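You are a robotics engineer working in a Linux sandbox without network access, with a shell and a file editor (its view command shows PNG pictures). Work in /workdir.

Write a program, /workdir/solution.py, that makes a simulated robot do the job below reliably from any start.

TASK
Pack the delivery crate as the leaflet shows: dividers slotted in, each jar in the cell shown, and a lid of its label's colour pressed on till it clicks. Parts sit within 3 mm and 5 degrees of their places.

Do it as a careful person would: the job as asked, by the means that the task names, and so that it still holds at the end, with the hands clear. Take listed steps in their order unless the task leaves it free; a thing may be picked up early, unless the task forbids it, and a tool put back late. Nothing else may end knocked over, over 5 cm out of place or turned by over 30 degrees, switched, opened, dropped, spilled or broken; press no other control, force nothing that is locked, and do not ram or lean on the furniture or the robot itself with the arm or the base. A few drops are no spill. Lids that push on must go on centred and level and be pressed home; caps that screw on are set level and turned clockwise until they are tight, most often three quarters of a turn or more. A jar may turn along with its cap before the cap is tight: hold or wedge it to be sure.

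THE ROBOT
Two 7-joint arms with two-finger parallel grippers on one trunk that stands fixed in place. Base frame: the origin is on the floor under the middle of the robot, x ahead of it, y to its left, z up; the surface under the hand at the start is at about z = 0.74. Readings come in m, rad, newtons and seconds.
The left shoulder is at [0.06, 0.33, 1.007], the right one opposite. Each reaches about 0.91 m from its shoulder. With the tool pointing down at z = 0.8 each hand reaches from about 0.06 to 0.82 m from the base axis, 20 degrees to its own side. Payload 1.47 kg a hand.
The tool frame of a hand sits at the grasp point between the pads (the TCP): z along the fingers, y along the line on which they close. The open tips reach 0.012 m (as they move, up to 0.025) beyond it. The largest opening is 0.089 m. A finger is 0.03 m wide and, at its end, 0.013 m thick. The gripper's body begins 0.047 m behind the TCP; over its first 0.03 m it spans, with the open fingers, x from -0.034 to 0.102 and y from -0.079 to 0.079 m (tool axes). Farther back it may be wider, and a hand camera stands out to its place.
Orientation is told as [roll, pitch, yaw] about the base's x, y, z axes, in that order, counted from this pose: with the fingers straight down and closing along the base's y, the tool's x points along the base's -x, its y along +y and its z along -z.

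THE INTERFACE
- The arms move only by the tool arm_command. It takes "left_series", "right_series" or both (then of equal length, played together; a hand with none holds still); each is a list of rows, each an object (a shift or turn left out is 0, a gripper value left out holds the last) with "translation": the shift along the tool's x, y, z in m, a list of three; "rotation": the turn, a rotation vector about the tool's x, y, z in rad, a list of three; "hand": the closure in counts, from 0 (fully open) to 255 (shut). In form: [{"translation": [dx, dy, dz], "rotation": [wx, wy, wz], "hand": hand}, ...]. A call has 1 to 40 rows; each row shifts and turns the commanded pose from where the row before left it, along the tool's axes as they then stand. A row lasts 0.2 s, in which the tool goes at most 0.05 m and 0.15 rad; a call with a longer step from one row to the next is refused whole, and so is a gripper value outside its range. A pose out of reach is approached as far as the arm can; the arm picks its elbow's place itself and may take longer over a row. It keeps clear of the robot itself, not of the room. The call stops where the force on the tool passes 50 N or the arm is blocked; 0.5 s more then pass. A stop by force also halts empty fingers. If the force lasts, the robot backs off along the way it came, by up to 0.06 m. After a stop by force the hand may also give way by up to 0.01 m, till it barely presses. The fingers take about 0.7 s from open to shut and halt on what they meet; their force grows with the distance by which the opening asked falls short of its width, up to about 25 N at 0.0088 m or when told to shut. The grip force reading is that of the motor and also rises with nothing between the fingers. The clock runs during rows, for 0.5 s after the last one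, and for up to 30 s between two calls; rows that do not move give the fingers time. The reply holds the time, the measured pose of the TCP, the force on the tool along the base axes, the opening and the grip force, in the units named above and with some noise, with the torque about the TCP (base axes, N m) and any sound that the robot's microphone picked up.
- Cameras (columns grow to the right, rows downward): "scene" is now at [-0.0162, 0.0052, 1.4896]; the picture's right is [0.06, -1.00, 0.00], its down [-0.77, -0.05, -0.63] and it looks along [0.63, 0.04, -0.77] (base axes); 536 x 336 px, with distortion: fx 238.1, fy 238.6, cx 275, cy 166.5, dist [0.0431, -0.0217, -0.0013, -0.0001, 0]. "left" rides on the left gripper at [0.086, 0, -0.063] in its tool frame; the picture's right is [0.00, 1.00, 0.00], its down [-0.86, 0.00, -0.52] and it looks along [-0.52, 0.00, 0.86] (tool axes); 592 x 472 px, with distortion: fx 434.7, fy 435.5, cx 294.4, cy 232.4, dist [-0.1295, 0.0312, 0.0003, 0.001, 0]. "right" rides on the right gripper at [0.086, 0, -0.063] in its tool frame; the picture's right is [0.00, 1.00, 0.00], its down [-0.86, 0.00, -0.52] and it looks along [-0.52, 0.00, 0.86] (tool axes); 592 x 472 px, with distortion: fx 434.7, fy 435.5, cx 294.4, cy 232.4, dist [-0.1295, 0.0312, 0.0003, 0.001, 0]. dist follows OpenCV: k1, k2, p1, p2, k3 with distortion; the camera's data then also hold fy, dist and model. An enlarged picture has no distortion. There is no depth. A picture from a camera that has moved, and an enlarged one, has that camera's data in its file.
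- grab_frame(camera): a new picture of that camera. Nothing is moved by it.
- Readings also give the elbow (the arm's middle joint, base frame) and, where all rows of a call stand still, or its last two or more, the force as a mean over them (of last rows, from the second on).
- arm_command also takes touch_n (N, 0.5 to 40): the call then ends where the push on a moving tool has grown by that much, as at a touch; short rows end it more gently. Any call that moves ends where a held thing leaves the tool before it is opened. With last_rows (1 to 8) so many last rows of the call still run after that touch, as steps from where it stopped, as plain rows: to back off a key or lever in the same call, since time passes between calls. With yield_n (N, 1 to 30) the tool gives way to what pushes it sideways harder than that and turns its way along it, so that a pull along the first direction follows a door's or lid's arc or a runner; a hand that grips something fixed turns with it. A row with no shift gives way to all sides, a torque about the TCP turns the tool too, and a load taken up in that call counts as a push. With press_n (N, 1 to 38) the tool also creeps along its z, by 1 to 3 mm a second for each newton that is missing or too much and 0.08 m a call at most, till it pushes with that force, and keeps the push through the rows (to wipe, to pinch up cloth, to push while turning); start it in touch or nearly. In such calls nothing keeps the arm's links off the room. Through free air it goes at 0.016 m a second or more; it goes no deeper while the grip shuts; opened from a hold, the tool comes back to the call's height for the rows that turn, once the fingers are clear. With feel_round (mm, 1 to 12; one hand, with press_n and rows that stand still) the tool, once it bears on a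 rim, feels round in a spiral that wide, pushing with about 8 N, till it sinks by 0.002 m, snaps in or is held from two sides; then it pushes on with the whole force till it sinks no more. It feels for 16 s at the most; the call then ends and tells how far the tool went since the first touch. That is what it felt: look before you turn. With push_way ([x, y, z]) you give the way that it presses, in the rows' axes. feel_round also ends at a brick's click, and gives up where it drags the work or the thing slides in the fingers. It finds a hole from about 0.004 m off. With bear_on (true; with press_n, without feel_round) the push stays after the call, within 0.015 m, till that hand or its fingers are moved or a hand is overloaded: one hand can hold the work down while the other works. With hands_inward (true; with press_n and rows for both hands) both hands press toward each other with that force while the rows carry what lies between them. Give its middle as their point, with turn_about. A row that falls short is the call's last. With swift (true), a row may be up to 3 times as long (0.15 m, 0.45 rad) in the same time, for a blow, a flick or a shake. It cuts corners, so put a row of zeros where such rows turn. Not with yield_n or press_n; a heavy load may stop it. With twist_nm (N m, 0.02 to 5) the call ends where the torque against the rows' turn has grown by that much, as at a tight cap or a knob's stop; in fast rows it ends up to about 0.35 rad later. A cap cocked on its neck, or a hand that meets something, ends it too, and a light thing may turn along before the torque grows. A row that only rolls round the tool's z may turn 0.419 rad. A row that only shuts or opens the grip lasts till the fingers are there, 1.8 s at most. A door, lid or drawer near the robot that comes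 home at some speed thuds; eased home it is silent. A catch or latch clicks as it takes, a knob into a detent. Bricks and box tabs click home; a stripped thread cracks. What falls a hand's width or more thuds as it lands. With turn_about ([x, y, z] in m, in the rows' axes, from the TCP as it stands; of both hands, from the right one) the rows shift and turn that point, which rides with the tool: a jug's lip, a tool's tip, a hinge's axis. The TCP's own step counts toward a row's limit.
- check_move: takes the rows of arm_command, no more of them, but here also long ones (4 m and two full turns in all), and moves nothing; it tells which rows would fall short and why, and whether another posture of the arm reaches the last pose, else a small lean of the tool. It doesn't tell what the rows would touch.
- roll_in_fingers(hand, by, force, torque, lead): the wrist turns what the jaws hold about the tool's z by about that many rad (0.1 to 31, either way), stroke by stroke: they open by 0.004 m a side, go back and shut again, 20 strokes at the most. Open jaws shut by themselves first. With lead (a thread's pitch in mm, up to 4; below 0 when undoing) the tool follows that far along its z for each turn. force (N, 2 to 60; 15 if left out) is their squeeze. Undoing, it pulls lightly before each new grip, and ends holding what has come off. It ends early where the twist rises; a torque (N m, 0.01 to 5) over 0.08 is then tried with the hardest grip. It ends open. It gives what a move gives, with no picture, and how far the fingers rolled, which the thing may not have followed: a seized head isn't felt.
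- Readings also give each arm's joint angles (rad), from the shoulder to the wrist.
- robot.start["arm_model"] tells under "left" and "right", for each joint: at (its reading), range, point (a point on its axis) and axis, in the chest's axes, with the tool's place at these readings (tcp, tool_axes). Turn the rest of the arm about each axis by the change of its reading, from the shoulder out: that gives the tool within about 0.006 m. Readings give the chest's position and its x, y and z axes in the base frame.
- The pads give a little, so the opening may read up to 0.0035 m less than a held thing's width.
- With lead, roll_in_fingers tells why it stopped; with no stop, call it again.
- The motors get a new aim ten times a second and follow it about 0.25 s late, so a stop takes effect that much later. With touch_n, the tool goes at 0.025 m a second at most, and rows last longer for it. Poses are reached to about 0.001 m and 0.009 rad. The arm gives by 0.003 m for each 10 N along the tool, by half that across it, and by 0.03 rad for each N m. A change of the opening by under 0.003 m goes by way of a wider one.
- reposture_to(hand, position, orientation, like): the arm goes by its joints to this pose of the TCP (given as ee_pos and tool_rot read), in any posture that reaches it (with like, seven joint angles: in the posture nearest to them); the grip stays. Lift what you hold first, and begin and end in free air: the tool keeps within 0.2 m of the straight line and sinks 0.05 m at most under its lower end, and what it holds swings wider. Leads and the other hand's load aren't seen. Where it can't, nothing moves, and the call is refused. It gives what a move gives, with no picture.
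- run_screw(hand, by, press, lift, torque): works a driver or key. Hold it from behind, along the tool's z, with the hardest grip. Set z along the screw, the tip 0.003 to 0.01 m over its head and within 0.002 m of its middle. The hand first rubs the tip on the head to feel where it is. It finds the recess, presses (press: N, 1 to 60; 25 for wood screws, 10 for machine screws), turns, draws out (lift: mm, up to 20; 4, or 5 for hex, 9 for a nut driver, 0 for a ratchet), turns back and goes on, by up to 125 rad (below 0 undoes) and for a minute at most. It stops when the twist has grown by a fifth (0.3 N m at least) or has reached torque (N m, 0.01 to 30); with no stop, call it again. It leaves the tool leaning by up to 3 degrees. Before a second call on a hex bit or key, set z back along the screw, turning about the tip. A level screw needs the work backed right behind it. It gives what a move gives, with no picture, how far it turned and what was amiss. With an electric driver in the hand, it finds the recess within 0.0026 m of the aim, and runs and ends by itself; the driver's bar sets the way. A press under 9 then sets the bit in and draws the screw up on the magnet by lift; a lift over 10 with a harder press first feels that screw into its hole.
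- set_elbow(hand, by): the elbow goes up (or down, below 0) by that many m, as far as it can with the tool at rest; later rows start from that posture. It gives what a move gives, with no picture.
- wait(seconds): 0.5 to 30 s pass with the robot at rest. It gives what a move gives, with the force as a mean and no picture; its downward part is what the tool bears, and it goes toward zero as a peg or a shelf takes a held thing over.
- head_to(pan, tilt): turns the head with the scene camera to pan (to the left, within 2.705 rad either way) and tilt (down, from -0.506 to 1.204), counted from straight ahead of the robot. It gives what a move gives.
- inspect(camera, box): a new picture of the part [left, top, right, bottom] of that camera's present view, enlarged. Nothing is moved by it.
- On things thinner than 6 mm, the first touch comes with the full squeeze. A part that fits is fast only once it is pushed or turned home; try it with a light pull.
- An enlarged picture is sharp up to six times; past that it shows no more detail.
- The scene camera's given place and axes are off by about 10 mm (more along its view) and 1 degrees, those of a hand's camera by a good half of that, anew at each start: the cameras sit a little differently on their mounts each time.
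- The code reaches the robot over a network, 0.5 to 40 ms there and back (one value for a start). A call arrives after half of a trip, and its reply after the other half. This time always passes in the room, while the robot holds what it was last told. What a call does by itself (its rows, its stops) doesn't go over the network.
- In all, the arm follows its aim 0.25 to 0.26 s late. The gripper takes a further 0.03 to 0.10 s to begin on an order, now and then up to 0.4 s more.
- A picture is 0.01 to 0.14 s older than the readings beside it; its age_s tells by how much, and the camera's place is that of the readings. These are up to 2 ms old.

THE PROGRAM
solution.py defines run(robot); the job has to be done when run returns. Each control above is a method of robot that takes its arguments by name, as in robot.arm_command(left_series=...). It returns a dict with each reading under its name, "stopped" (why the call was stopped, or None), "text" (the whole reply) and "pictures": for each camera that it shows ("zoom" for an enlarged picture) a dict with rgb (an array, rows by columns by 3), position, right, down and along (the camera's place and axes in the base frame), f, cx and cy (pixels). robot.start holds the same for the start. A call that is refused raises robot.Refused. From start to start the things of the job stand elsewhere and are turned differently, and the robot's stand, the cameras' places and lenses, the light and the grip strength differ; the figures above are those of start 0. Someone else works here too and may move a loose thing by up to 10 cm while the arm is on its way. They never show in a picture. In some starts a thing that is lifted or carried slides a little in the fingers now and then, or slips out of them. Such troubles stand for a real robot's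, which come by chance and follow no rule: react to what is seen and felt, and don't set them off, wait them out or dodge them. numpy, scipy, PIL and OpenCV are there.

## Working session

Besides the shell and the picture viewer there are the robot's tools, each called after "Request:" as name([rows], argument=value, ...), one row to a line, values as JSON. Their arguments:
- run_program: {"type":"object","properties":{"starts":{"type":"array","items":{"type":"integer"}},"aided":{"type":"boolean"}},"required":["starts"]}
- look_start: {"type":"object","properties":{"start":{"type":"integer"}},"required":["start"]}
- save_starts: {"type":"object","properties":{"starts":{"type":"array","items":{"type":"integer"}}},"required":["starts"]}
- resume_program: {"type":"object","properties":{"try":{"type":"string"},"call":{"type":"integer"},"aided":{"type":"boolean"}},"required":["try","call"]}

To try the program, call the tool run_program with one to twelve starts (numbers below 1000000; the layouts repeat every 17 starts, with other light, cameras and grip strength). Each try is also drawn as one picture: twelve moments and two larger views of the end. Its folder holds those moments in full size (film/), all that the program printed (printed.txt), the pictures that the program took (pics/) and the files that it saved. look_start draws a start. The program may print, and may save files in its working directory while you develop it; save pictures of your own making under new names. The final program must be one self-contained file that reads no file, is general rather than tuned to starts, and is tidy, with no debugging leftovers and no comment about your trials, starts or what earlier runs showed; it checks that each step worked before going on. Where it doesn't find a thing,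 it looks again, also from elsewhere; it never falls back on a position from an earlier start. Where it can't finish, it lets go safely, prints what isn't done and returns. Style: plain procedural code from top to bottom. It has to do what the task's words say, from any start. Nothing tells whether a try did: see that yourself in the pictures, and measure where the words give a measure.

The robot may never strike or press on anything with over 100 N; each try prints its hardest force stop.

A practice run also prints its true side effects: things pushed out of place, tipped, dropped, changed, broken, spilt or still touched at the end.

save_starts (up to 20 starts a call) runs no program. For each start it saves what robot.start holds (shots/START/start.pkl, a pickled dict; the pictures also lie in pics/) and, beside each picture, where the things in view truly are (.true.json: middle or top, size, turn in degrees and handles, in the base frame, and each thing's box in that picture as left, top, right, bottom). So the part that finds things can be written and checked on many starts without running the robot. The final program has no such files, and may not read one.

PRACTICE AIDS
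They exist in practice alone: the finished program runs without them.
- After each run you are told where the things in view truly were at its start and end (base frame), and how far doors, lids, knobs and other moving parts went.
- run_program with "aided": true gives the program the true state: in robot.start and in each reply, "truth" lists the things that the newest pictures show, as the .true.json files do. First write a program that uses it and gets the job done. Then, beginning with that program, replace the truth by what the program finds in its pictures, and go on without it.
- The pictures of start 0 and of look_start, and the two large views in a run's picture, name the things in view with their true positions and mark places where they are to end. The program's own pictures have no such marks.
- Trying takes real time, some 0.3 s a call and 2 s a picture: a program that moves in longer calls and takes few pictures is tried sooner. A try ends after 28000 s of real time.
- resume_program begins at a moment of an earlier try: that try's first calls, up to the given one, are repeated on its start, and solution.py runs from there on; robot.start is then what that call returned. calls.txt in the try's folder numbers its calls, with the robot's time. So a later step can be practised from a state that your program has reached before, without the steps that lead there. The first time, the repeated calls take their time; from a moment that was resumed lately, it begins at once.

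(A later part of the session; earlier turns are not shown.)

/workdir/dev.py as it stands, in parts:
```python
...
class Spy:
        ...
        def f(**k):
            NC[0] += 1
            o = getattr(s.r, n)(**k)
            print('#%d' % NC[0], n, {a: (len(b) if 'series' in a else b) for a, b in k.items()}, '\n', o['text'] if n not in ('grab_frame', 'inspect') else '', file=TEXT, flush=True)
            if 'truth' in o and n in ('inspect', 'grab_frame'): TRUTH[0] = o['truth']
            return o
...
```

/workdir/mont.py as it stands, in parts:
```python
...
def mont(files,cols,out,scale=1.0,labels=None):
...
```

Request:
run_program(starts=[1360,1361,1362,1364,1365,1367,1368,1369,1371,1372,1373,1376])

```text
start 1360: the program ran to its end; ended at 1534 s after 755 calls; force stops 0; side effects: none; picture: runs/028_start1360/film.png
truly, at the start (base frame, m): delivery crate middle [0.499, -0.06, 0.759], turned -90.0 degrees; long divider middle [0.646, -0.05, 0.767], turned -90.0 degrees; short divider middle [0.682, -0.05, 0.767], turned -90.0 degrees; short divider middle [0.718, -0.05, 0.767], turned -90.0 degrees; short divider middle [0.754, -0.05, 0.767], turned -90.0 degrees; yellow label jar middle [0.735, 0.366, 0.783], turned 79.0 degrees; red label jar middle [0.486, 0.28, 0.783], turned 96.0 degrees; green label jar middle [0.714, 0.077, 0.779], turned -83.0 degrees; blue label jar middle [0.674, 0.47, 0.779], turned -47.0 degrees; green label jar middle [0.61, 0.278, 0.783], turned 160.0 degrees; yellow label jar middle [0.7, 0.265, 0.783], turned -65.0 degrees; blue label jar middle [0.71, 0.186, 0.783], turned -95.0 degrees; red label jar middle [0.455, 0.449, 0.779], turned 95.0 degrees; yellow jar lid middle [0.471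, -0.337, 0.751], turned -179.0 degrees; red jar lid middle [0.702, -0.188, 0.747], turned 75.0 degrees; green jar lid middle [0.626, -0.301, 0.751], turned -6.0 degrees
truly, at the end (base frame, m): delivery crate middle [0.499, -0.06, 0.759], turned -90.0 degrees; long divider middle [0.498, -0.059, 0.769], turned -90.0 degrees; short divider middle [0.498, 0.011, 0.769], turned -180.0 degrees; short divider middle [0.498, -0.059, 0.769], turned 180.0 degrees; short divider middle [0.498, -0.129, 0.769], turned 180.0 degrees; yellow label jar middle [0.464, -0.024, 0.787], turned 80.0 degrees; red label jar middle [0.464, -0.164, 0.787], turned 119.0 degrees; green label jar middle [0.464, 0.047, 0.787], turned -82.0 degrees; blue label jar middle [0.534, -0.164, 0.787], turned -47.0 degrees; green label jar middle [0.534, -0.094, 0.787], turned 160.0 degrees; yellow label jar middle [0.534, 0.046, 0.787], turned -64.0 degrees; blue label jar middle [0.465, -0.094, 0.787], turned -76.0 degrees; red label jar middle [0.534, -0.023, 0.787], turned 96.0 degrees; yellow jar lid middle [0.534, 0.046, 0.822], turned -141.0 degrees; red jar lid middle [0.534, -0.023, 0.822], turned 67.0 degrees; green jar lid middle [0.534, -0.094, 0.822], turned -5.0 degrees
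The crate is packed.

start 1361: the program ran to its end; ended at 1487 s after 745 calls; force stops 0; side effects: none; picture: runs/028_start1361/film.png
truly, at the start (base frame, m): delivery crate middle [0.52, -0.05, 0.759], turned -90.0 degrees; long divider middle [0.638, -0.045, 0.767], turned -93.0 degrees; short divider middle [0.674, -0.047, 0.767], turned -93.0 degrees; short divider middle [0.71, -0.049, 0.767], turned -93.0 degrees; short divider middle [0.746, -0.051, 0.767], turned -93.0 degrees; yellow label jar middle [0.737, 0.171, 0.783], turned 13.0 degrees; red label jar middle [0.48, 0.343, 0.783], turned -117.0 degrees; green label jar middle [0.812, 0.011, 0.779], turned -168.0 degrees; blue label jar middle [0.469, 0.185, 0.783], turned 88.0 degrees; green label jar middle [0.684, 0.277, 0.783], turned -101.0 degrees; yellow label jar middle [0.7, 0.368, 0.783], turned 126.0 degrees; blue label jar middle [0.51, 0.48, 0.779], turned 140.0 degrees; red label jar middle [0.685, 0.473, 0.779], turned -23.0 degrees; yellow jar lid middle [0.494, -0.432, 0.751], turned -85.0 degrees; red jar lid middle [0.747, -0.186, 0.747], turned 57.0 degrees; green jar lid middle [0.726, -0.4, 0.751], turned 27.0 degrees
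truly, at the end (base frame, m): delivery crate middle [0.52, -0.05, 0.759], turned -90.0 degrees; long divider middle [0.52, -0.05, 0.769], turned -90.0 degrees; short divider middle [0.52, 0.02, 0.769], turned 180.0 degrees; short divider middle [0.519, -0.05, 0.769], turned -180.0 degrees; short divider middle [0.52, -0.12, 0.769], turned -180.0 degrees; yellow label jar middle [0.485, -0.015, 0.787], turned 12.0 degrees; red label jar middle [0.554, -0.015, 0.787], turned -117.0 degrees; green label jar middle [0.484, 0.055, 0.787], turned -168.0 degrees; blue label jar middle [0.555, -0.155, 0.787], turned 88.0 degrees; green label jar middle [0.555, -0.085, 0.787], turned -102.0 degrees; yellow label jar middle [0.555, 0.055, 0.787], turned 126.0 degrees; blue label jar middle [0.485, -0.085, 0.787], turned 140.0 degrees; red label jar middle [0.484, -0.155, 0.787], turned -22.0 degrees; yellow jar lid middle [0.555, 0.055, 0.822], turned -77.0 degrees; red jar lid middle [0.484, -0.155, 0.822], turned 51.0 degrees; green jar lid middle [0.555, -0.085, 0.822], turned 52.0 degrees
The crate is packed.

start 1362: the program ran to its end; ended at 1603 s after 801 calls; force stops 0; side effects: none; picture: runs/028_start1362/film.png
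truly, at the start (base frame, m): delivery crate middle [0.509, -0.009, 0.759], turned -91.0 degrees; long divider middle [0.64, 0.012, 0.767], turned -83.0 degrees; short divider middle [0.676, 0.017, 0.767], turned -83.0 degrees; short divider middle [0.712, 0.021, 0.767], turned -83.0 degrees; short divider middle [0.747, 0.026, 0.767], turned -83.0 degrees; yellow label jar middle [0.597, 0.4, 0.783], turned 58.0 degrees; red label jar middle [0.69, 0.401, 0.783], turned 93.0 degrees; green label jar middle [0.916, 0.236, 0.779], turned 174.0 degrees; blue label jar middle [0.496, 0.219, 0.783], turned -4.0 degrees; green label jar middle [0.453, 0.478, 0.779], turned 57.0 degrees; yellow label jar middle [0.7, 0.315, 0.783], turned -65.0 degrees; blue label jar middle [0.6, 0.231, 0.783], turned -115.0 degrees; red label jar middle [0.522, 0.312, 0.783], turned 92.0 degrees; yellow jar lid middle [0.5, -0.315, 0.751], turned -90.0 degrees; red jar lid middle [0.603, -0.234, 0.751], turned -138.0 degrees; green jar lid middle [0.718, -0.512, 0.747], turned -25.0 degrees
truly, at the end (base frame, m): delivery crate middle [0.509, -0.009, 0.759], turned -91.0 degrees; long divider middle [0.509, -0.009, 0.769], turned -90.0 degrees; short divider middle [0.509, 0.061, 0.769], turned -1.0 degrees; short divider middle [0.508, -0.01, 0.769], turned 0.0 degrees; short divider middle [0.509, -0.08, 0.769], turned -1.0 degrees; yellow label jar middle [0.545, 0.096, 0.787], turned 57.0 degrees; red label jar middle [0.473, -0.113, 0.787], turned 108.0 degrees; green label jar middle [0.475, 0.097, 0.787], turned 169.0 degrees; blue label jar middle [0.543, -0.113, 0.787], turned 26.0 degrees; green label jar middle [0.543, -0.044, 0.787], turned 56.0 degrees; yellow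 label jar middle [0.474, 0.027, 0.787], turned -65.0 degrees; blue label jar middle [0.474, -0.043, 0.787], turned -115.0 degrees; red label jar middle [0.545, 0.026, 0.787], turned 91.0 degrees; yellow jar lid middle [0.545, 0.096, 0.822], turned -75.0 degrees; red jar lid middle [0.545, 0.026, 0.822], turned -132.0 degrees; green jar lid middle [0.475, 0.097, 0.822], turned -25.0 degrees
The crate is packed.

start 1364: the program ran to its end; ended at 1387 s after 716 calls; force stops 0; side effects: none; picture: runs/028_start1364/film.png
truly, at the start (base frame, m): delivery crate middle [0.52, -0.05, 0.759], turned -90.0 degrees; long divider middle [0.637, -0.04, 0.767], turned -89.0 degrees; short divider middle [0.673, -0.039, 0.767], turned -89.0 degrees; short divider middle [0.709, -0.039, 0.767], turned -89.0 degrees; short divider middle [0.745, -0.038, 0.767], turned -89.0 degrees; yellow label jar middle [0.715, 0.476, 0.779], turned 48.0 degrees; red label jar middle [0.493, 0.366, 0.783], turned 89.0 degrees; green label jar middle [0.716, 0.261, 0.783], turned -93.0 degrees; blue label jar middle [0.526, 0.16, 0.783], turned 148.0 degrees; green label jar middle [0.587, 0.31, 0.783], turned -162.0 degrees; yellow label jar middle [0.814, 0.094, 0.779], turned 74.0 degrees; blue label jar middle [0.611, 0.159, 0.783], turned -56.0 degrees; red label jar middle [0.5, 0.265, 0.783], turned -90.0 degrees; yellow jar lid middle [0.503, -0.352, 0.751], turned 143.0 degrees; red jar lid middle [0.761, -0.183, 0.747], turned 109.0 degrees; green jar lid middle [0.665, -0.275, 0.751], turned 40.0 degrees
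truly, at the end (base frame, m): delivery crate middle [0.52, -0.05, 0.759], turned -90.0 degrees; long divider middle [0.52, -0.051, 0.769], turned -90.0 degrees; short divider middle [0.521, 0.02, 0.769], turned -180.0 degrees; short divider middle [0.521, -0.05, 0.769], turned 180.0 degrees; short divider middle [0.52, -0.12, 0.769], turned 180.0 degrees; yellow label jar middle [0.556, 0.055, 0.787], turned 49.0 degrees; red label jar middle [0.555, -0.014, 0.787], turned 89.0 degrees; green label jar middle [0.485, 0.056, 0.787], turned -93.0 degrees; blue label jar middle [0.556, -0.154, 0.787], turned 149.0 degrees; green label jar middle [0.555, -0.085, 0.787], turned -161.0 degrees; yellow label jar middle [0.486, -0.015, 0.787], turned -14.0 degrees; blue label jar middle [0.485, -0.084, 0.787], turned -55.0 degrees; red label jar middle [0.485, -0.154, 0.787], turned -83.0 degrees; yellow jar lid middle [0.486, -0.015, 0.822], turned 165.0 degrees; red jar lid middle [0.485, -0.154, 0.822], turned 93.0 degrees; green jar lid middle [0.555, -0.085, 0.822], turned 39.0 degrees
The crate is packed.

start 1365: the program ran to its end; ended at 1277 s after 676 calls; force stops 0; side effects: none; picture: runs/028_start1365/film.png
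truly, at the start (base frame, m): delivery crate middle [0.467, 0.041, 0.759], turned -88.0 degrees; long divider middle [0.587, 0.051, 0.767], turned -87.0 degrees; short divider middle [0.623, 0.053, 0.767], turned -87.0 degrees; short divider middle [0.659, 0.055, 0.767], turned -87.0 degrees; short divider middle [0.695, 0.057, 0.767], turned -87.0 degrees; yellow label jar middle [0.82, 0.325, 0.779], turned -124.0 degrees; red label jar middle [0.521, 0.364, 0.783], turned -99.0 degrees; green label jar middle [0.77, 0.139, 0.779], turned 91.0 degrees; blue label jar middle [0.643, 0.347, 0.783], turned 88.0 degrees; green label jar middle [0.457, 0.462, 0.783], turned -66.0 degrees; yellow label jar middle [0.593, 0.451, 0.783], turned -176.0 degrees; blue label jar middle [0.55, 0.26, 0.783], turned 74.0 degrees; red label jar middle [0.685, 0.564, 0.779], turned -26.0 degrees; yellow jar lid middle [0.429, -0.191, 0.751], turned -67.0 degrees; red jar lid middle [0.759, -0.116, 0.747], turned -30.0 degrees; green jar lid middle [0.494, -0.453, 0.747], turned -137.0 degrees
truly, at the end (base frame, m): delivery crate middle [0.467, 0.041, 0.759], turned -88.0 degrees; long divider middle [0.467, 0.04, 0.769], turned -88.0 degrees; short divider middle [0.464, 0.11, 0.769], turned 2.0 degrees; short divider middle [0.466, 0.041, 0.769], turned 2.0 degrees; short divider middle [0.469, -0.03, 0.769], turned 2.0 degrees; yellow label jar middle [0.43, 0.074, 0.787], turned -83.0 degrees; red label jar middle [0.501, 0.078, 0.787], turned -97.0 degrees; green label jar middle [0.428, 0.144, 0.787], turned 160.0 degrees; blue label jar middle [0.434, 0.004, 0.787], turned -4.0 degrees; green label jar middle [0.503, 0.008, 0.787], turned -65.0 degrees; yellow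 label jar middle [0.499, 0.147, 0.787], turned -173.0 degrees; blue label jar middle [0.504, -0.062, 0.787], turned 106.0 degrees; red label jar middle [0.435, -0.066, 0.787], turned -1.0 degrees; yellow jar lid middle [0.499, 0.147, 0.822], turned -103.0 degrees; red jar lid middle [0.435, -0.066, 0.822], turned -33.0 degrees; green jar lid middle [0.428, 0.144, 0.822], turned -136.0 degrees
The crate is packed.

start 1367: the program ran to its end; ended at 1328 s after 669 calls; force stops 0; side effects: none; picture: runs/028_start1367/film.png
truly, at the start (base frame, m): delivery crate middle [0.525, 0.043, 0.759], turned -96.0 degrees; long divider middle [0.646, 0.05, 0.767], turned -90.0 degrees; short divider middle [0.682, 0.05, 0.767], turned -90.0 degrees; short divider middle [0.718, 0.05, 0.767], turned -90.0 degrees; short divider middle [0.754, 0.05, 0.767], turned -90.0 degrees; yellow label jar middle [0.819, 0.318, 0.779], turned -162.0 degrees; red label jar middle [0.461, 0.461, 0.783], turned -42.0 degrees; green label jar middle [0.73, 0.183, 0.779], turned 95.0 degrees; blue label jar middle [0.699, 0.474, 0.783], turned -140.0 degrees; green label jar middle [0.555, 0.488, 0.783], turned 109.0 degrees; yellow label jar middle [0.609, 0.393, 0.783], turned 38.0 degrees; blue label jar middle [0.463, 0.296, 0.783], turned -47.0 degrees; red label jar middle [0.484, 0.383, 0.783], turned -89.0 degrees; yellow jar lid middle [0.521, -0.259, 0.751], turned -64.0 degrees; red jar lid middle [0.666, -0.161, 0.751], turned 71.0 degrees; green jar lid middle [0.757, -0.102, 0.747], turned 36.0 degrees
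truly, at the end (base frame, m): delivery crate middle [0.525, 0.043, 0.759], turned -96.0 degrees; long divider middle [0.525, 0.042, 0.769], turned -95.0 degrees; short divider middle [0.532, 0.112, 0.769], turned -6.0 degrees; short divider middle [0.526, 0.042, 0.769], turned -6.0 degrees; short divider middle [0.518, -0.028, 0.769], turned 174.0 degrees; yellow label jar middle [0.494, 0.081, 0.787], turned -123.0 degrees; red label jar middle [0.563, 0.075, 0.787], turned -48.0 degrees; green label jar middle [0.5, 0.151, 0.787], turned 89.0 degrees; blue label jar middle [0.487, 0.01, 0.787], turned -145.0 degrees; green label jar middle [0.557, 0.004, 0.787], turned 103.0 degrees; yellow label jar middle [0.57, 0.144, 0.787], turned 33.0 degrees; blue label jar middle [0.549, -0.065, 0.787], turned -82.0 degrees; red label jar middle [0.48, -0.059, 0.787], turned -87.0 degrees; yellow jar lid middle [0.494, 0.081, 0.822], turned -70.0 degrees; red jar lid middle [0.563, 0.075, 0.822], turned 72.0 degrees; green jar lid middle [0.5, 0.151, 0.822], turned 16.0 degrees
The crate is packed.

start 1368: the program ran to its end; ended at 1321 s after 675 calls; force stops 0; side effects: none; picture: runs/028_start1368/film.png
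truly, at the start (base frame, m): delivery crate middle [0.47, 0.0, 0.759], turned -90.0 degrees; long divider middle [0.593, 0.008, 0.767], turned -87.0 degrees; short divider middle [0.629, 0.01, 0.767], turned -87.0 degrees; short divider middle [0.665, 0.012, 0.767], turned -87.0 degrees; short divider middle [0.701, 0.014, 0.767], turned -87.0 degrees; yellow label jar middle [0.756, 0.161, 0.779], turned 174.0 degrees; red label jar middle [0.598, 0.541, 0.779], turned 146.0 degrees; green label jar middle [0.528, 0.31, 0.783], turned -77.0 degrees; blue label jar middle [0.66, 0.147, 0.779], turned -84.0 degrees; green label jar middle [0.452, 0.227, 0.783], turned -24.0 degrees; yellow label jar middle [0.682, 0.309, 0.783], turned 39.0 degrees; blue label jar middle [0.55, 0.231, 0.783], turned -115.0 degrees; red label jar middle [0.423, 0.343, 0.783], turned 72.0 degrees; yellow jar lid middle [0.606, -0.512, 0.747], turned -161.0 degrees; red jar lid middle [0.626, -0.222, 0.751], turned -10.0 degrees; green jar lid middle [0.555, -0.222, 0.751], turned -93.0 degrees
truly, at the end (base frame, m): delivery crate middle [0.47, 0.0, 0.759], turned -90.0 degrees; long divider middle [0.47, 0.0, 0.769], turned -90.0 degrees; short divider middle [0.471, 0.07, 0.769], turned 0.0 degrees; short divider middle [0.47, 0.0, 0.769], turned 0.0 degrees; short divider middle [0.47, -0.07, 0.769], turned 0.0 degrees; yellow label jar middle [0.436, 0.035, 0.787], turned -119.0 degrees; red label jar middle [0.435, -0.106, 0.787], turned 176.0 degrees; green label jar middle [0.435, 0.105, 0.787], turned -168.0 degrees; blue label jar middle [0.435, -0.035, 0.787], turned -83.0 degrees; green label jar middle [0.505, -0.035, 0.787], turned -24.0 degrees; yellow label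 jar middle [0.504, 0.106, 0.787], turned 39.0 degrees; blue label jar middle [0.505, -0.105, 0.787], turned -93.0 degrees; red label jar middle [0.505, 0.036, 0.787], turned 72.0 degrees; yellow jar lid middle [0.504, 0.106, 0.822], turned -161.0 degrees; red jar lid middle [0.435, -0.106, 0.822], turned -33.0 degrees; green jar lid middle [0.435, 0.105, 0.822], turned -93.0 degrees
The crate is packed.

start 1369: the program ran to its end; ended at 718 s after 282 calls; force stops 0; side effects: none; picture: runs/028_start1369/film.png
truly, at the start (base frame, m): delivery crate middle [0.518, -0.059, 0.759], turned -90.0 degrees; long divider middle [0.646, -0.05, 0.767], turned -90.0 degrees; short divider middle [0.682, -0.05, 0.767], turned -90.0 degrees; short divider middle [0.718, -0.05, 0.767], turned -90.0 degrees; short divider middle [0.754, -0.05, 0.767], turned -90.0 degrees; yellow label jar middle [0.686, 0.365, 0.783], turned -139.0 degrees; red label jar middle [0.5, 0.349, 0.783], turned -90.0 degrees; green label jar middle [0.506, 0.445, 0.779], turned -161.0 degrees; blue label jar middle [0.656, 0.278, 0.783], turned 24.0 degrees; green label jar middle [0.81, 0.206, 0.779], turned -3.0 degrees; yellow label jar middle [0.737, 0.083, 0.779], turned 134.0 degrees; blue label jar middle [0.614, 0.159, 0.783], turned -143.0 degrees; red label jar middle [0.576, 0.336, 0.783], turned 174.0 degrees; yellow jar lid middle [0.584, -0.463, 0.751], turned -17.0 degrees; red jar lid middle [0.813, -0.273, 0.747], turned 176.0 degrees; green jar lid middle [0.729, -0.199, 0.747], turned 150.0 degrees
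truly, at the end (base frame, m): delivery crate middle [0.62, -0.052, 0.785], turned 0.0 degrees; long divider middle [0.603, -0.044, 0.79], turned 13.0 degrees; short divider middle [0.621, -0.082, 0.777], turned -173.0 degrees; short divider middle [0.721, -0.05, 0.767], turned -90.0 degrees; short divider middle [0.754, -0.05, 0.767], turned -90.0 degrees; yellow label jar middle [0.686, 0.365, 0.783], turned -139.0 degrees; red label jar middle [0.5, 0.349, 0.783], turned -90.0 degrees; green label jar middle [0.506, 0.445, 0.779], turned -161.0 degrees; blue label jar middle [0.656, 0.278, 0.783], turned 24.0 degrees; green label jar middle [0.81, 0.206, 0.779], turned -3.0 degrees; yellow label jar middle [0.737, 0.083, 0.779], turned 134.0 degrees; blue label jar middle [0.614, 0.159, 0.783], turned -143.0 degrees; red label jar middle [0.576, 0.336, 0.783], turned 174.0 degrees; yellow jar lid middle [0.584, -0.463, 0.751], turned -17.0 degrees; red jar lid middle [0.813, -0.273, 0.747], turned 176.0 degrees; green jar lid middle [0.729, -0.199, 0.747], turned 150.0 degrees
Stopped because there is no room for the hand. Not done: short divider 1, short divider 2, short divider 3, the back row's blue jar, the back row's green jar, the back row's red jar, the back row's yellow jar, the back row's yellow lid, the back row's red lid, the back row's green lid, the back row's blue lid, the front row's red jar, the front row's blue jar, the front row's yellow jar, the front row's green jar, the front row's green lid, the front row's yellow lid, the front row's blue lid, the front row's red lid, the last check.

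start 1371: the program ran to its end; ended at 1371 s after 699 calls; force stops 0; side effects: none; picture: runs/028_start1371/film.png
truly, at the start (base frame, m): delivery crate middle [0.484, 0.035, 0.759], turned -91.0 degrees; long divider middle [0.596, 0.05, 0.767], turned -90.0 degrees; short divider middle [0.632, 0.05, 0.767], turned -90.0 degrees; short divider middle [0.668, 0.05, 0.767], turned -90.0 degrees; short divider middle [0.704, 0.05, 0.767], turned -90.0 degrees; yellow label jar middle [0.633, 0.564, 0.779], turned -29.0 degrees; red label jar middle [0.442, 0.432, 0.783], turned -124.0 degrees; green label jar middle [0.54, 0.444, 0.783], turned -170.0 degrees; blue label jar middle [0.431, 0.276, 0.783], turned -61.0 degrees; green label jar middle [0.655, 0.35, 0.783], turned 119.0 degrees; yellow label jar middle [0.448, 0.579, 0.779], turned -68.0 degrees; blue label jar middle [0.548, 0.353, 0.783], turned -147.0 degrees; red label jar middle [0.64, 0.437, 0.783], turned -79.0 degrees; yellow jar lid middle [0.442, -0.255, 0.751], turned -17.0 degrees; red jar lid middle [0.628, -0.481, 0.747], turned -110.0 degrees; green jar lid middle [0.643, -0.181, 0.751], turned -44.0 degrees
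truly, at the end (base frame, m): delivery crate middle [0.483, 0.034, 0.759], turned -91.0 degrees; long divider middle [0.483, 0.034, 0.769], turned -91.0 degrees; short divider middle [0.484, 0.105, 0.769], turned -1.0 degrees; short divider middle [0.483, 0.034, 0.769], turned -1.0 degrees; short divider middle [0.481, -0.036, 0.769], turned -1.0 degrees; yellow label jar middle [0.447, 0.07, 0.787], turned -31.0 degrees; red label jar middle [0.519, 0.069, 0.787], turned -126.0 degrees; green label jar middle [0.518, -0.001, 0.787], turned -170.0 degrees; blue label jar middle [0.517, -0.072, 0.787], turned -62.0 degrees; green label jar middle [0.448, 0.14, 0.787], turned -153.0 degrees; yellow label jar middle [0.519, 0.14, 0.787], turned -69.0 degrees; blue label jar middle [0.447, -0.002, 0.787], turned 121.0 degrees; red label jar middle [0.446, -0.069, 0.787], turned -79.0 degrees; yellow jar lid middle [0.519, 0.14, 0.822], turned -10.0 degrees; red jar lid middle [0.519, 0.069, 0.822], turned -95.0 degrees; green jar lid middle [0.518, -0.001, 0.822], turned -43.0 degrees
The crate is packed.

start 1372: the program ran to its end; ended at 1515 s after 733 calls; force stops 0; side effects: none; picture: runs/028_start1372/film.png
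truly, at the start (base frame, m): delivery crate middle [0.513, -0.054, 0.759], turned -91.0 degrees; long divider middle [0.644, -0.045, 0.767], turned -88.0 degrees; short divider middle [0.68, -0.044, 0.767], turned -88.0 degrees; short divider middle [0.716, -0.042, 0.767], turned -88.0 degrees; short divider middle [0.752, -0.041, 0.767], turned -88.0 degrees; yellow label jar middle [0.73, 0.453, 0.779], turned -1.0 degrees; red label jar middle [0.5, 0.327, 0.783], turned 32.0 degrees; green label jar middle [0.66, 0.175, 0.783], turned -166.0 degrees; blue label jar middle [0.488, 0.466, 0.779], turned -143.0 degrees; green label jar middle [0.741, 0.349, 0.783], turned 104.0 degrees; yellow label jar middle [0.477, 0.176, 0.783], turned 140.0 degrees; blue label jar middle [0.824, 0.14, 0.779], turned -9.0 degrees; red label jar middle [0.602, 0.272, 0.783], turned 178.0 degrees; yellow jar lid middle [0.571, -0.369, 0.751], turned 8.0 degrees; red jar lid middle [0.799, -0.192, 0.747], turned 51.0 degrees; green jar lid middle [0.472, -0.456, 0.751], turned 5.0 degrees
truly, at the end (base frame, m): delivery crate middle [0.513, -0.054, 0.759], turned -91.0 degrees; long divider middle [0.513, -0.053, 0.769], turned -91.0 degrees; short divider middle [0.514, 0.017, 0.769], turned 179.0 degrees; short divider middle [0.514, -0.053, 0.769], turned 179.0 degrees; short divider middle [0.513, -0.123, 0.769], turned 179.0 degrees; yellow label jar middle [0.478, -0.017, 0.787], turned 88.0 degrees; red label jar middle [0.549, -0.017, 0.787], turned 24.0 degrees; green label jar middle [0.548, -0.088, 0.787], turned -167.0 degrees; blue label jar middle [0.546, -0.157, 0.787], turned -144.0 degrees; green label jar middle [0.48, 0.053, 0.787], turned 103.0 degrees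; yellow label jar middle [0.551, 0.052, 0.787], turned 139.0 degrees; blue label jar middle [0.477, -0.088, 0.787], turned 79.0 degrees; red label jar middle [0.477, -0.157, 0.787], turned -174.0 degrees; yellow jar lid middle [0.478, -0.017, 0.822], turned 7.0 degrees; red jar lid middle [0.477, -0.157, 0.822], turned -32.0 degrees; green jar lid middle [0.48, 0.053, 0.822], turned 2.0 degrees
The crate is packed.

start 1373: the program ran to its end; ended at 1349 s after 696 calls; force stops 0; side effects: none; picture: runs/028_start1373/film.png
truly, at the start (base frame, m): delivery crate middle [0.448, -0.062, 0.759], turned -88.0 degrees; long divider middle [0.6, -0.044, 0.767], turned -99.0 degrees; short divider middle [0.635, -0.05, 0.767], turned -99.0 degrees; short divider middle [0.671, -0.056, 0.767], turned -99.0 degrees; short divider middle [0.706, -0.062, 0.767], turned -99.0 degrees; yellow label jar middle [0.672, 0.356, 0.783], turned -130.0 degrees; red label jar middle [0.449, 0.348, 0.783], turned -38.0 degrees; green label jar middle [0.632, 0.157, 0.783], turned 178.0 degrees; blue label jar middle [0.488, 0.183, 0.783], turned 141.0 degrees; green label jar middle [0.564, 0.29, 0.783], turned 137.0 degrees; yellow label jar middle [0.676, 0.252, 0.783], turned -67.0 degrees; blue label jar middle [0.627, 0.473, 0.779], turned -16.0 degrees; red label jar middle [0.477, 0.259, 0.783], turned -92.0 degrees; yellow jar lid middle [0.536, -0.374, 0.751], turned 9.0 degrees; red jar lid middle [0.77, -0.198, 0.747], turned -91.0 degrees; green jar lid middle [0.635, -0.261, 0.751], turned 82.0 degrees
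truly, at the end (base frame, m): delivery crate middle [0.447, -0.062, 0.759], turned -88.0 degrees; long divider middle [0.447, -0.062, 0.769], turned -88.0 degrees; short divider middle [0.445, 0.008, 0.769], turned -178.0 degrees; short divider middle [0.447, -0.062, 0.769], turned -178.0 degrees; short divider middle [0.45, -0.131, 0.769], turned -178.0 degrees; yellow label jar middle [0.477, 0.045, 0.787], turned -128.0 degrees; red label jar middle [0.481, -0.025, 0.787], turned -35.0 degrees; green label jar middle [0.407, 0.042, 0.787], turned 180.0 degrees; blue label jar middle [0.486, -0.165, 0.787], turned 144.0 degrees; green label jar middle [0.482, -0.096, 0.787], turned 139.0 degrees; yellow label jar middle [0.411, -0.028, 0.787], turned -65.0 degrees; blue label jar middle [0.413, -0.097, 0.787], turned -11.0 degrees; red label jar middle [0.416, -0.167, 0.787], turned -93.0 degrees; yellow jar lid middle [0.477, 0.045, 0.822], turned 4.0 degrees; red jar lid middle [0.416, -0.167, 0.822], turned -88.0 degrees; green jar lid middle [0.407, 0.042, 0.822], turned 47.0 degrees
The crate is packed.

start 1376: the program ran to its end; ended at 1385 s after 711 calls; force stops 0; side effects: none; picture: runs/028_start1376/film.png
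truly, at the start (base frame, m): delivery crate middle [0.453, -0.001, 0.759], turned -87.0 degrees; long divider middle [0.596, 0.0, 0.767], turned -90.0 degrees; short divider middle [0.632, 0.0, 0.767], turned -90.0 degrees; short divider middle [0.668, 0.0, 0.767], turned -90.0 degrees; short divider middle [0.704, 0.0, 0.767], turned -90.0 degrees; yellow label jar middle [0.638, 0.349, 0.783], turned 73.0 degrees; red label jar middle [0.412, 0.334, 0.783], turned -83.0 degrees; green label jar middle [0.646, 0.265, 0.783], turned -62.0 degrees; blue label jar middle [0.446, 0.255, 0.783], turned -112.0 degrees; green label jar middle [0.493, 0.362, 0.783], turned 172.0 degrees; yellow label jar middle [0.673, 0.15, 0.779], turned 140.0 degrees; blue label jar middle [0.559, 0.276, 0.783], turned -15.0 degrees; red label jar middle [0.609, 0.425, 0.783], turned -84.0 degrees; yellow jar lid middle [0.545, -0.311, 0.751], turned -93.0 degrees; red jar lid middle [0.755, -0.221, 0.747], turned -96.0 degrees; green jar lid middle [0.55, -0.231, 0.751], turned -90.0 degrees
truly, at the end (base frame, m): delivery crate middle [0.453, -0.001, 0.759], turned -87.0 degrees; long divider middle [0.453, -0.001, 0.769], turned -88.0 degrees; short divider middle [0.45, 0.069, 0.769], turned 3.0 degrees; short divider middle [0.454, 0.0, 0.769], turned 3.0 degrees; short divider middle [0.456, -0.07, 0.769], turned -177.0 degrees; yellow label jar middle [0.484, 0.107, 0.787], turned 77.0 degrees; red label jar middle [0.487, 0.037, 0.787], turned -80.0 degrees; green label jar middle [0.413, 0.103, 0.787], turned -149.0 degrees; blue label jar middle [0.493, -0.103, 0.787], turned -110.0 degrees; green label jar middle [0.49, -0.033, 0.787], turned 175.0 degrees; yellow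 label jar middle [0.416, 0.033, 0.787], turned 143.0 degrees; blue label jar middle [0.42, -0.037, 0.787], turned -12.0 degrees; red label jar middle [0.423, -0.106, 0.787], turned -59.0 degrees; yellow jar lid middle [0.416, 0.033, 0.822], turned -91.0 degrees; red jar lid middle [0.487, 0.037, 0.822], turned -122.0 degrees; green jar lid middle [0.413, 0.103, 0.822], turned -103.0 degrees
The crate is packed.
```

View /workdir/runs/028_start1369/film.png

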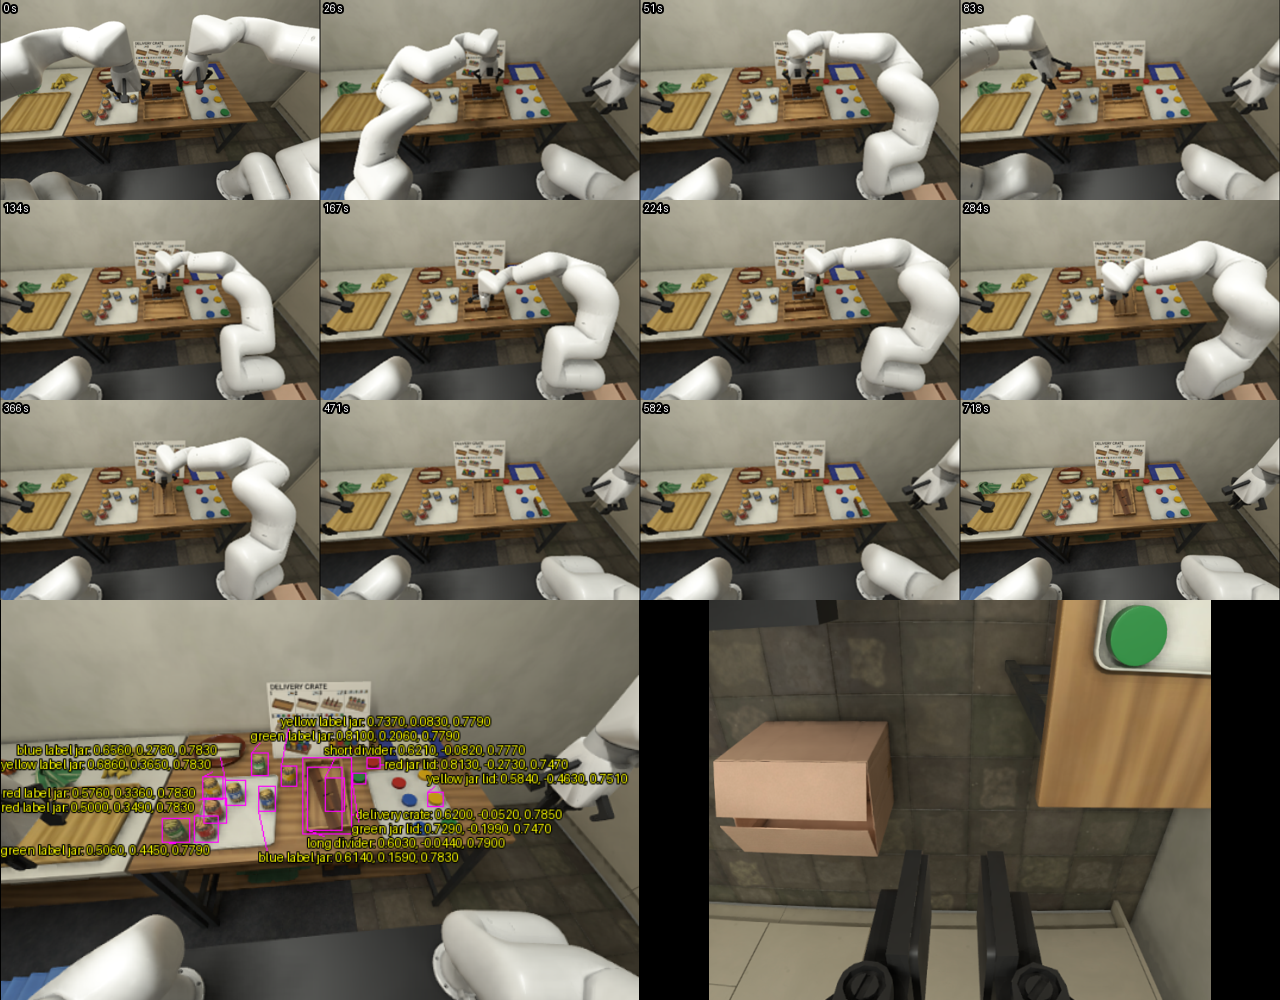

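```bash
cd /workdir; cp solution.py tmp/final_028.py; ls runs/028_start1369 runs/028_start1369/pics | head -100; sed -n 75,175p runs/028_start1369/calls.txt | cut -c1-200
```

```text
runs/028_start1369:
calls.txt
film
film.png
pics
printed.txt
solution.py

runs/028_start1369/pics:
000_left.json
000_left.png
000_right.json
000_right.png
000_scene.json
000_scene.png
008_zoom.json
008_zoom.png
013_left.json
013_left.png
016_left.json
016_left.png
018_left.json
018_left.png
021_left.json
021_left.png
023_left.json
023_left.png
031_right.json
031_right.png
034_right.json
034_right.png
036_right.json
036_right.png
039_right.json
039_right.png
041_right.json
041_right.png
045_zoom.json
045_zoom.png
046_zoom.json
046_zoom.png
048_zoom.json
048_zoom.png
049_zoom.json
049_zoom.png
050_zoom.json
050_zoom.png
051_zoom.json
051_zoom.png
054_left.json
054_left.png
056_left.json
056_left.png
060_right.json
060_right.png
062_right.json
062_right.png
067_right.json
067_right.png
072_right.json
072_right.png
082_right.json
082_right.png
083_zoom.json
083_zoom.png
102_right.json
102_right.png
103_zoom.json
103_zoom.png
106_right.json
106_right.png
110_right.json
110_right.png
120_right.json
120_right.png
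121_zoom.json
121_zoom.png
136_zoom.json
136_zoom.png
141_right.json
141_right.png
142_zoom.json
142_zoom.png
162_zoom.json
162_zoom.png
167_right.json
167_right.png
168_zoom.json
168_zoom.png
171_zoom.json
171_zoom.png
175_zoom.json
175_zoom.png
180_right.json
180_right.png
181_zoom.json
181_zoom.png
189_zoom.json
189_zoom.png
194_right.json
75 162.9 s arm_command
76 164.2 s arm_command
77 166.7 s arm_command
78 168.0 s arm_command
79 170.7 s arm_command
80 172.5 s arm_command
81 174.1 s arm_command
82 174.1 s grab_frame
83 174.1 s inspect
84 177.9 s arm_command
85 178.0 s grab_frame
86 180.5 s arm_command
87 182.2 s arm_command
88 185.6 s arm_command
89 185.6 s grab_frame
90 186.7 s reposture_to
91 189.0 s arm_command
92 191.3 s arm_command
93 192.7 s arm_command
94 195.2 s arm_command
95 198.7 s arm_command
96 201.5 s arm_command
97 201.5 s grab_frame
98 201.6 s inspect
99 202.8 s reposture_to
100 204.7 s arm_command
101 206.0 s arm_command
102 209.2 s arm_command
103 210.5 s arm_command
104 212.6 s arm_command
105 214.0 s arm_command
106 216.7 s arm_command
107 218.0 s arm_command
108 220.6 s arm_command
109 224.1 s arm_command
110 226.6 s arm_command
111 226.7 s inspect
112 234.8 s arm_command
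113 238.3 s arm_command
114 241.1 s arm_command
115 241.1 s grab_frame
116 241.1 s inspect
117 242.3 s reposture_to
118 243.1 s reposture_to
119 243.8 s reposture_to
120 244.6 s reposture_to
121 246.5 s arm_command
122 247.8 s arm_command
123 251.0 s arm_command
124 252.3 s arm_command
125 254.2 s arm_command
126 255.6 s arm_command
127 256.9 s arm_command
128 258.8 s arm_command
129 259.8 s arm_command
130 261.2 s arm_command
131 263.7 s arm_command
132 267.3 s arm_command
133 269.8 s arm_command
134 269.8 s inspect
135 280.8 s arm_command
136 284.3 s arm_command
137 287.0 s arm_command
138 287.1 s grab_frame
139 287.1 s inspect
140 289.6 s arm_command
141 293.2 s arm_command
142 293.2 s inspect
143 309.1 s arm_command
144 310.6 s arm_command
145 310.7 s inspect
146 318.9 s arm_command
147 322.4 s arm_command
148 325.3 s arm_command
149 325.4 s grab_frame
150 325.4 s inspect
151 326.6 s reposture_to
152 328.4 s arm_command
153 329.7 s arm_command
154 331.0 s arm_command
155 333.4 s arm_command
156 336.9 s arm_command
157 338.4 s arm_command
158 338.4 s inspect
159 346.3 s arm_command
160 349.9 s arm_command
161 352.6 s arm_command
162 352.6 s grab_frame
163 352.7 s inspect
164 354.0 s reposture_to
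165 354.7 s reposture_to
166 355.4 s reposture_to
167 356.2 s reposture_to
168 357.6 s arm_command
169 358.6 s arm_command
170 359.9 s arm_command
171 362.3 s arm_command
172 365.8 s arm_command
173 367.7 s arm_command
174 367.7 s inspect
175 375.2 s arm_command
```

```bash
cd /workdir && ls runs/028_start1369/pics/*.png | sed 's/.*\///' | tr '\n' ' '; cat > tmp/m1.py <<'EOF'
import cv2,sys,glob
sys.path.insert(0,'/workdir')
from mont import mont
fs=[f for n in sys.argv[4:] for f in glob.glob(f'/workdir/runs/{sys.argv[1]}/pics/{int(n):03d}_*.png')]
mont([cv2.imread(f) for f in fs],int(sys.argv[3]),'/workdir/tmp/a.png',float(sys.argv[2]),[f.split('/')[-1] for f in fs])
EOF
python3 tmp/m1.py 028_start1369 0.85 3 102 103 120 121 136 141 142 162 167; cat dev.py; cat src/50_motion.py
```

```text
000_left.png 000_right.png 000_scene.png 008_zoom.png 013_left.png 016_left.png 018_left.png 021_left.png 023_left.png 031_right.png 034_right.png 036_right.png 039_right.png 041_right.png 045_zoom.png 046_zoom.png 048_zoom.png 049_zoom.png 050_zoom.png 051_zoom.png 054_left.png 056_left.png 060_right.png 062_right.png 067_right.png 072_right.png 082_right.png 083_zoom.png 102_right.png 103_zoom.png 106_right.png 110_right.png 120_right.png 121_zoom.png 136_zoom.png 141_right.png 142_zoom.png 162_zoom.png 167_right.png 168_zoom.png 171_zoom.png 175_zoom.png 180_right.png 181_zoom.png 189_zoom.png 194_right.png 195_zoom.png 207_zoom.png 210_zoom.png 219_zoom.png 220_zoom.png 222_zoom.png 224_left.png 228_left.png 234_right.png 237_right.png 239_zoom.png 242_right.png 244_right.png 246_right.png 248_right.png 260_zoom.png 264_zoom.png 265_zoom.png 273_zoom.png 274_zoom.png 275_zoom.png 277_left.png 279_left.png 286_right.png 288_right.png 290_zoom.png 293_right.png 295_right.png 297_right.png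 299_right.png 311_zoom.png 318_zoom.png import pickle, time, base64
SHOTS = []; STATES = {}
LOG = open('log.txt', 'w')
NC = [0]; TRUTH = [None]
def log(*a):
    print('%6.1f #%d' % (known['reading']['clock'], NC[0]), *a, file=LOG, flush=True)
np.set_printoptions(precision=2, suppress=True, linewidth=200)
_mv = make_view
def make_view(picture, camera, reading):
    v = _mv(picture, camera, reading)
    SHOTS.append((dict(picture, rgb=cv2.imencode('.png', picture['rgb'])[1].tobytes()), camera, {k: x for k, x in reading.items() if k not in ('pictures', 'text')}, known.get('tag'), snap(), TRUTH[0], NC[0]))
    if len(SHOTS) >= 30: dump()
    return v
def snap():
    return pickle.dumps({k: x for k, x in known.items() if k not in ('reading', 'scene', 'robot')})
def checkpoint(name):
    STATES[NC[0]] = (name, snap())
def dump():
    pickle.dump(SHOTS, open('shots_%04d.pkl' % NC[0], 'ab')); SHOTS.clear(); pickle.dump(STATES, open('states.pkl', 'wb'))
def six(p):
    return np.r_[p[:3, 3] * 1e3, rotvec(p[:3, :3]) / DEG]
def diff(a, b):
    return np.r_[(a[:3, 3] - b[:3, 3]) * 1e3, rotvec(a[:3, :3] @ b[:3, :3].T) / DEG]
TEXT = open('text.txt', 'w')
class Spy:
    def __init__(s, r): s.r = r; s.start = r.start; s.Refused = r.Refused
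    def __getattr__(s, n):
        def f(**k):
            NC[0] += 1
            o = getattr(s.r, n)(**k)
            print('#%d' % NC[0], n, {a: (len(b) if 'series' in a else b) for a, b in k.items()}, '\n', o['text'] if n not in ('grab_frame', 'inspect') else '', file=TEXT, flush=True)
            if 'truth' in o and n in ('inspect', 'grab_frame'): TRUTH[0] = o['truth']
            return o
        return f
def st(h):
    r = known['reading']
    return 'stop=%s F=%s T=%s w=%.1f g=%.0f %s' % (r['stopped'], r.get(h + '_mean force', r[h + '_contact_force']), r[h + '_torque'], r[h + '_width'] * 1e3, r[h + '_grip_force'], {k: x for k, x in r.items() if 'sound' in k or 'felt' in k or 'heard' in k} or '')
# ---------------------------------------------------------------- moving

def tool_of(hand):
    return tool_in(known["reading"], hand)


def rows_along(hand, poses, step=0.04):
    """The rows that lead from pose to pose in straight lines."""
    rows = []
    for a, b in zip(poses, poses[1:]):
        (tip_a, yaw_a), (tip_b, yaw_b) = tip_and_yaw(hand, a), tip_and_yaw(hand, b)
        turn = np.hypot(np.linalg.norm(tip_b - tip_a), yaw_b - yaw_a)
        count = int(max(np.linalg.norm(b[:3, 3] - a[:3, 3]) / step, turn / 0.135)) + 1
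        last = a
        for share in np.arange(1, count + 1) / count:
            now = frame(a[:3, 3] + share * (b[:3, 3] - a[:3, 3]),
                        rot(tip_a + share * (tip_b - tip_a)) @ rot(UP * (yaw_a + share * (yaw_b - yaw_a))) @ DOWN)
            change = inverse(last) @ now
            rows.append({"translation": change[:3, 3].tolist(), "rotation": rotvec(change[:3, :3]).tolist()})
            last = now
    return rows


def rows_by(hand, shift, step):
    """The rows of a straight shift, given in the base's axes."""
    count = int(np.linalg.norm(shift) / step) + 1
    return [{"translation": (np.asarray(shift) @ tool_of(hand)[:3, :3] / count).tolist()} for _ in range(count)]


def rest(count):
    return [{} for _ in range(count)]


def take_reading(reading):
    """Notes a reply and returns why its call stopped, or None. Raises Trouble if the held thing is gone."""
    known["reading"] = reading
    known["heard"] += str(reading.get("heard", ""))
    if known["held"]:
        hand, thing = known["held"]["hand"], known["held"]["thing"]
        if reading[hand + "_width"] < 0.5 * known["held"]["width"] or "left the tool" in (reading["stopped"] or ""):
            log('SLIP', thing["kind"], six(held_pose()), st(hand))  #dev
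            if "place" not in thing:
                # Till it is found it counts as lying on the floor below, where it is in nothing's way.
                thing.update(pose=flat(*held_pose()[:2, 3], 0), astray=True)
            known["held"] = None
            raise Trouble("it slipped out of the fingers")
    return reading["stopped"]


def holds(hand):
    return known["held"] is not None and known["held"]["hand"] == hand


def held_pose():
    return tool_of(known["held"]["hand"]) @ known["held"]["hold"]


def play(robot, hand, rows, **options):
    for first in range(0, len(rows), 40):
        stopped = take_reading(robot.arm_command(**{hand + "_series": rows[first:first + 40]}, **options))
        if stopped:
            return stopped
    return None


def move(robot, hand, *poses, step=0.04):
    """Goes through free air to the last of the poses."""
    def arrived():
        miss = inverse(tool_of(hand)) @ poses[-1]
        return np.linalg.norm(miss[:3, 3]) < 0.003 and np.linalg.norm(rotvec(miss[:3, :3])) < 0.03

    stopped = play(robot, hand, rows_along(hand, (tool_of(hand),) + poses, step) + rest(3))
    if not stopped and not arrived():
        stopped = play(robot, hand, rest(4))
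    for raise_elbow in (False, True):
        if not stopped and not arrived():
            log('  short', diff(tool_of(hand), poses[-1]), known["reading"][hand + "_joint angles"])  #dev
            if raise_elbow:
                take_reading(robot.set_elbow(hand=hand, by=0.2))
            stopped = play(robot, hand, rows_along(hand, (tool_of(hand), poses[-1]), step / 2) + rest(4))
    if stopped or not arrived():
        known["missed"][hand].append(poses[-1])
        raise Stuck(f"the {hand} arm did not arrive")


def reposture(robot, hand, tool, like):
    offset = known["offset"][hand]
    angles = Rotation.from_matrix(rot(-offset[3:]) @ tool[:3, :3] @ DOWN).as_euler("xyz")
    try:
        take_reading(robot.reposture_to(hand=hand, position=(tool[:3, 3] - offset[:3]).tolist(),
                                        orientation=angles.tolist(), like=list(like)))
    except robot.Refused:
        log('  refused')  #dev
        move(robot, hand, tool)


def settle(robot, hand, goal, near=0.0005, tries=4):
    """Brings the tool, which is in free air and close by, as near to a pose as the arm's smallest steps allow."""
    aim = goal
    for _ in range(tries):
        reposture(robot, hand, aim, known["reading"][hand + "_joint angles"])
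        miss = tool_of(hand) @ inverse(goal)
        turn = rotvec(miss[:3, :3])
        if apart(tool_of(hand), goal) < near and abs(turn[2]) < 6 * near:
            return
        aim = frame(goal[:3, 3], rot(-0.5 * turn) @ aim[:3, :3])


def feel_to(robot, hand, place, force, step):
    """Goes gently to a place, and tells whether it touched something on the way."""
    return bool(play(robot, hand, rows_by(hand, place - tool_of(hand)[:3, 3], step) + rest(1), touch_n=force))


def lower(robot, hand, z, force, step):
    """Goes gently straight down to a height, and tells whether it touched something on the way."""
    place = tool_of(hand)[:3, 3]
    return place[2] > z and feel_to(robot, hand, np.r_[place[:2], z], force, step)


def lift(robot, hand, by):
    """Raises the tool, gently at first."""
    start = min(by, 0.03)
    if play(robot, hand, rows_by(hand, UP * start, 0.006) + rows_by(hand, UP * (by - start), 0.025) + rest(1)):
        raise Trouble(f"the {hand} hand caught on something")


def force_after(robot, hand, shift, still):
    """Makes a small shift, stands still for some rows and returns the force on the tool."""
    play(robot, hand, rows_by(hand, shift, 0.003) + rest(still))
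    return np.array(known["reading"].get(hand + "_mean force", known["reading"][hand + "_contact_force"]))


def set_opening(robot, hand, width):
    counts = np.interp(width, [0, 0.012, 0.026, 0.047, 0.068, WIDE_OPEN], [255, 220, 180, 120, 60, 0])
    play(robot, hand, [{"hand": int(counts)}] + rest(2))
    return known["reading"][hand + "_width"]


def look(robot, camera, window=None):
    if window is None:
        picture = robot.grab_frame(camera=camera)["pictures"][camera]
    else:
        picture = robot.inspect(camera=camera, box=[int(side) for side in window])["pictures"]["zoom"]
    return make_view(picture, camera, known["reading"])


def zoom(robot, low, high):
    """The scene camera's enlarged picture of a box in the room."""
    pixels = project(known["scene"], np.array(list(itertools.product(*zip(low, high)))))
    return look(robot, "scene", np.r_[np.maximum(pixels.min(0), 0), np.minimum(pixels.max(0), known["scene"]["rgb"].shape[1::-1])])


def park_pose(hand):
    """A place out of the other hand's way and out of the scene camera's view; with a load, over the table."""
    return tool_at((0.47, SIDE[hand] * 0.43, 0.93) if holds(hand) else (0.30, SIDE[hand] * 0.52, 1.05), SIDE[hand] * 90 * DEG)


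def travel(robot, hand, goal):
    """Goes to a pose over the tops of all things, and only straight out and back near the leaflet."""
    if apart(goal, park_pose(hand)) > 0.02:
        park(robot, OTHER[hand])
    start = tool_of(hand)
    way = [shifted(pose, (0.62 - pose[0, 3], 0, max(0, 0.93 - pose[2, 3]))) for pose in (start, goal) if pose[0, 3] > 0.7]
    move(robot, hand, *way, goal)


def park(robot, *hands):
    """Takes hands to their parking places, where an arm that has wound itself up gets its elbow up again."""
    for hand in hands:
        pose = frame(park_pose(hand)[:3, 3], (tool_of(hand) if holds(hand) else park_pose(hand))[:3, :3])
        stuck = False
        if apart(tool_of(hand), pose) > 0.02:
            try:
                travel(robot, hand, pose)
            except Stuck:
                stuck = True
                play(robot, hand, rows_by(hand, UP * max(1.0 - tool_of(hand)[2, 3], 0), 0.02))
        joints = np.array(known["reading"][hand + "_joint angles"])
        if stuck or joints[5] < 0 or (not holds(hand) and np.abs(joints - ELBOW_UP).max() > 0.8):
            reposture(robot, hand, shifted(pose, UP * max(1.0 - pose[2, 3], 0)), ELBOW_UP)
```

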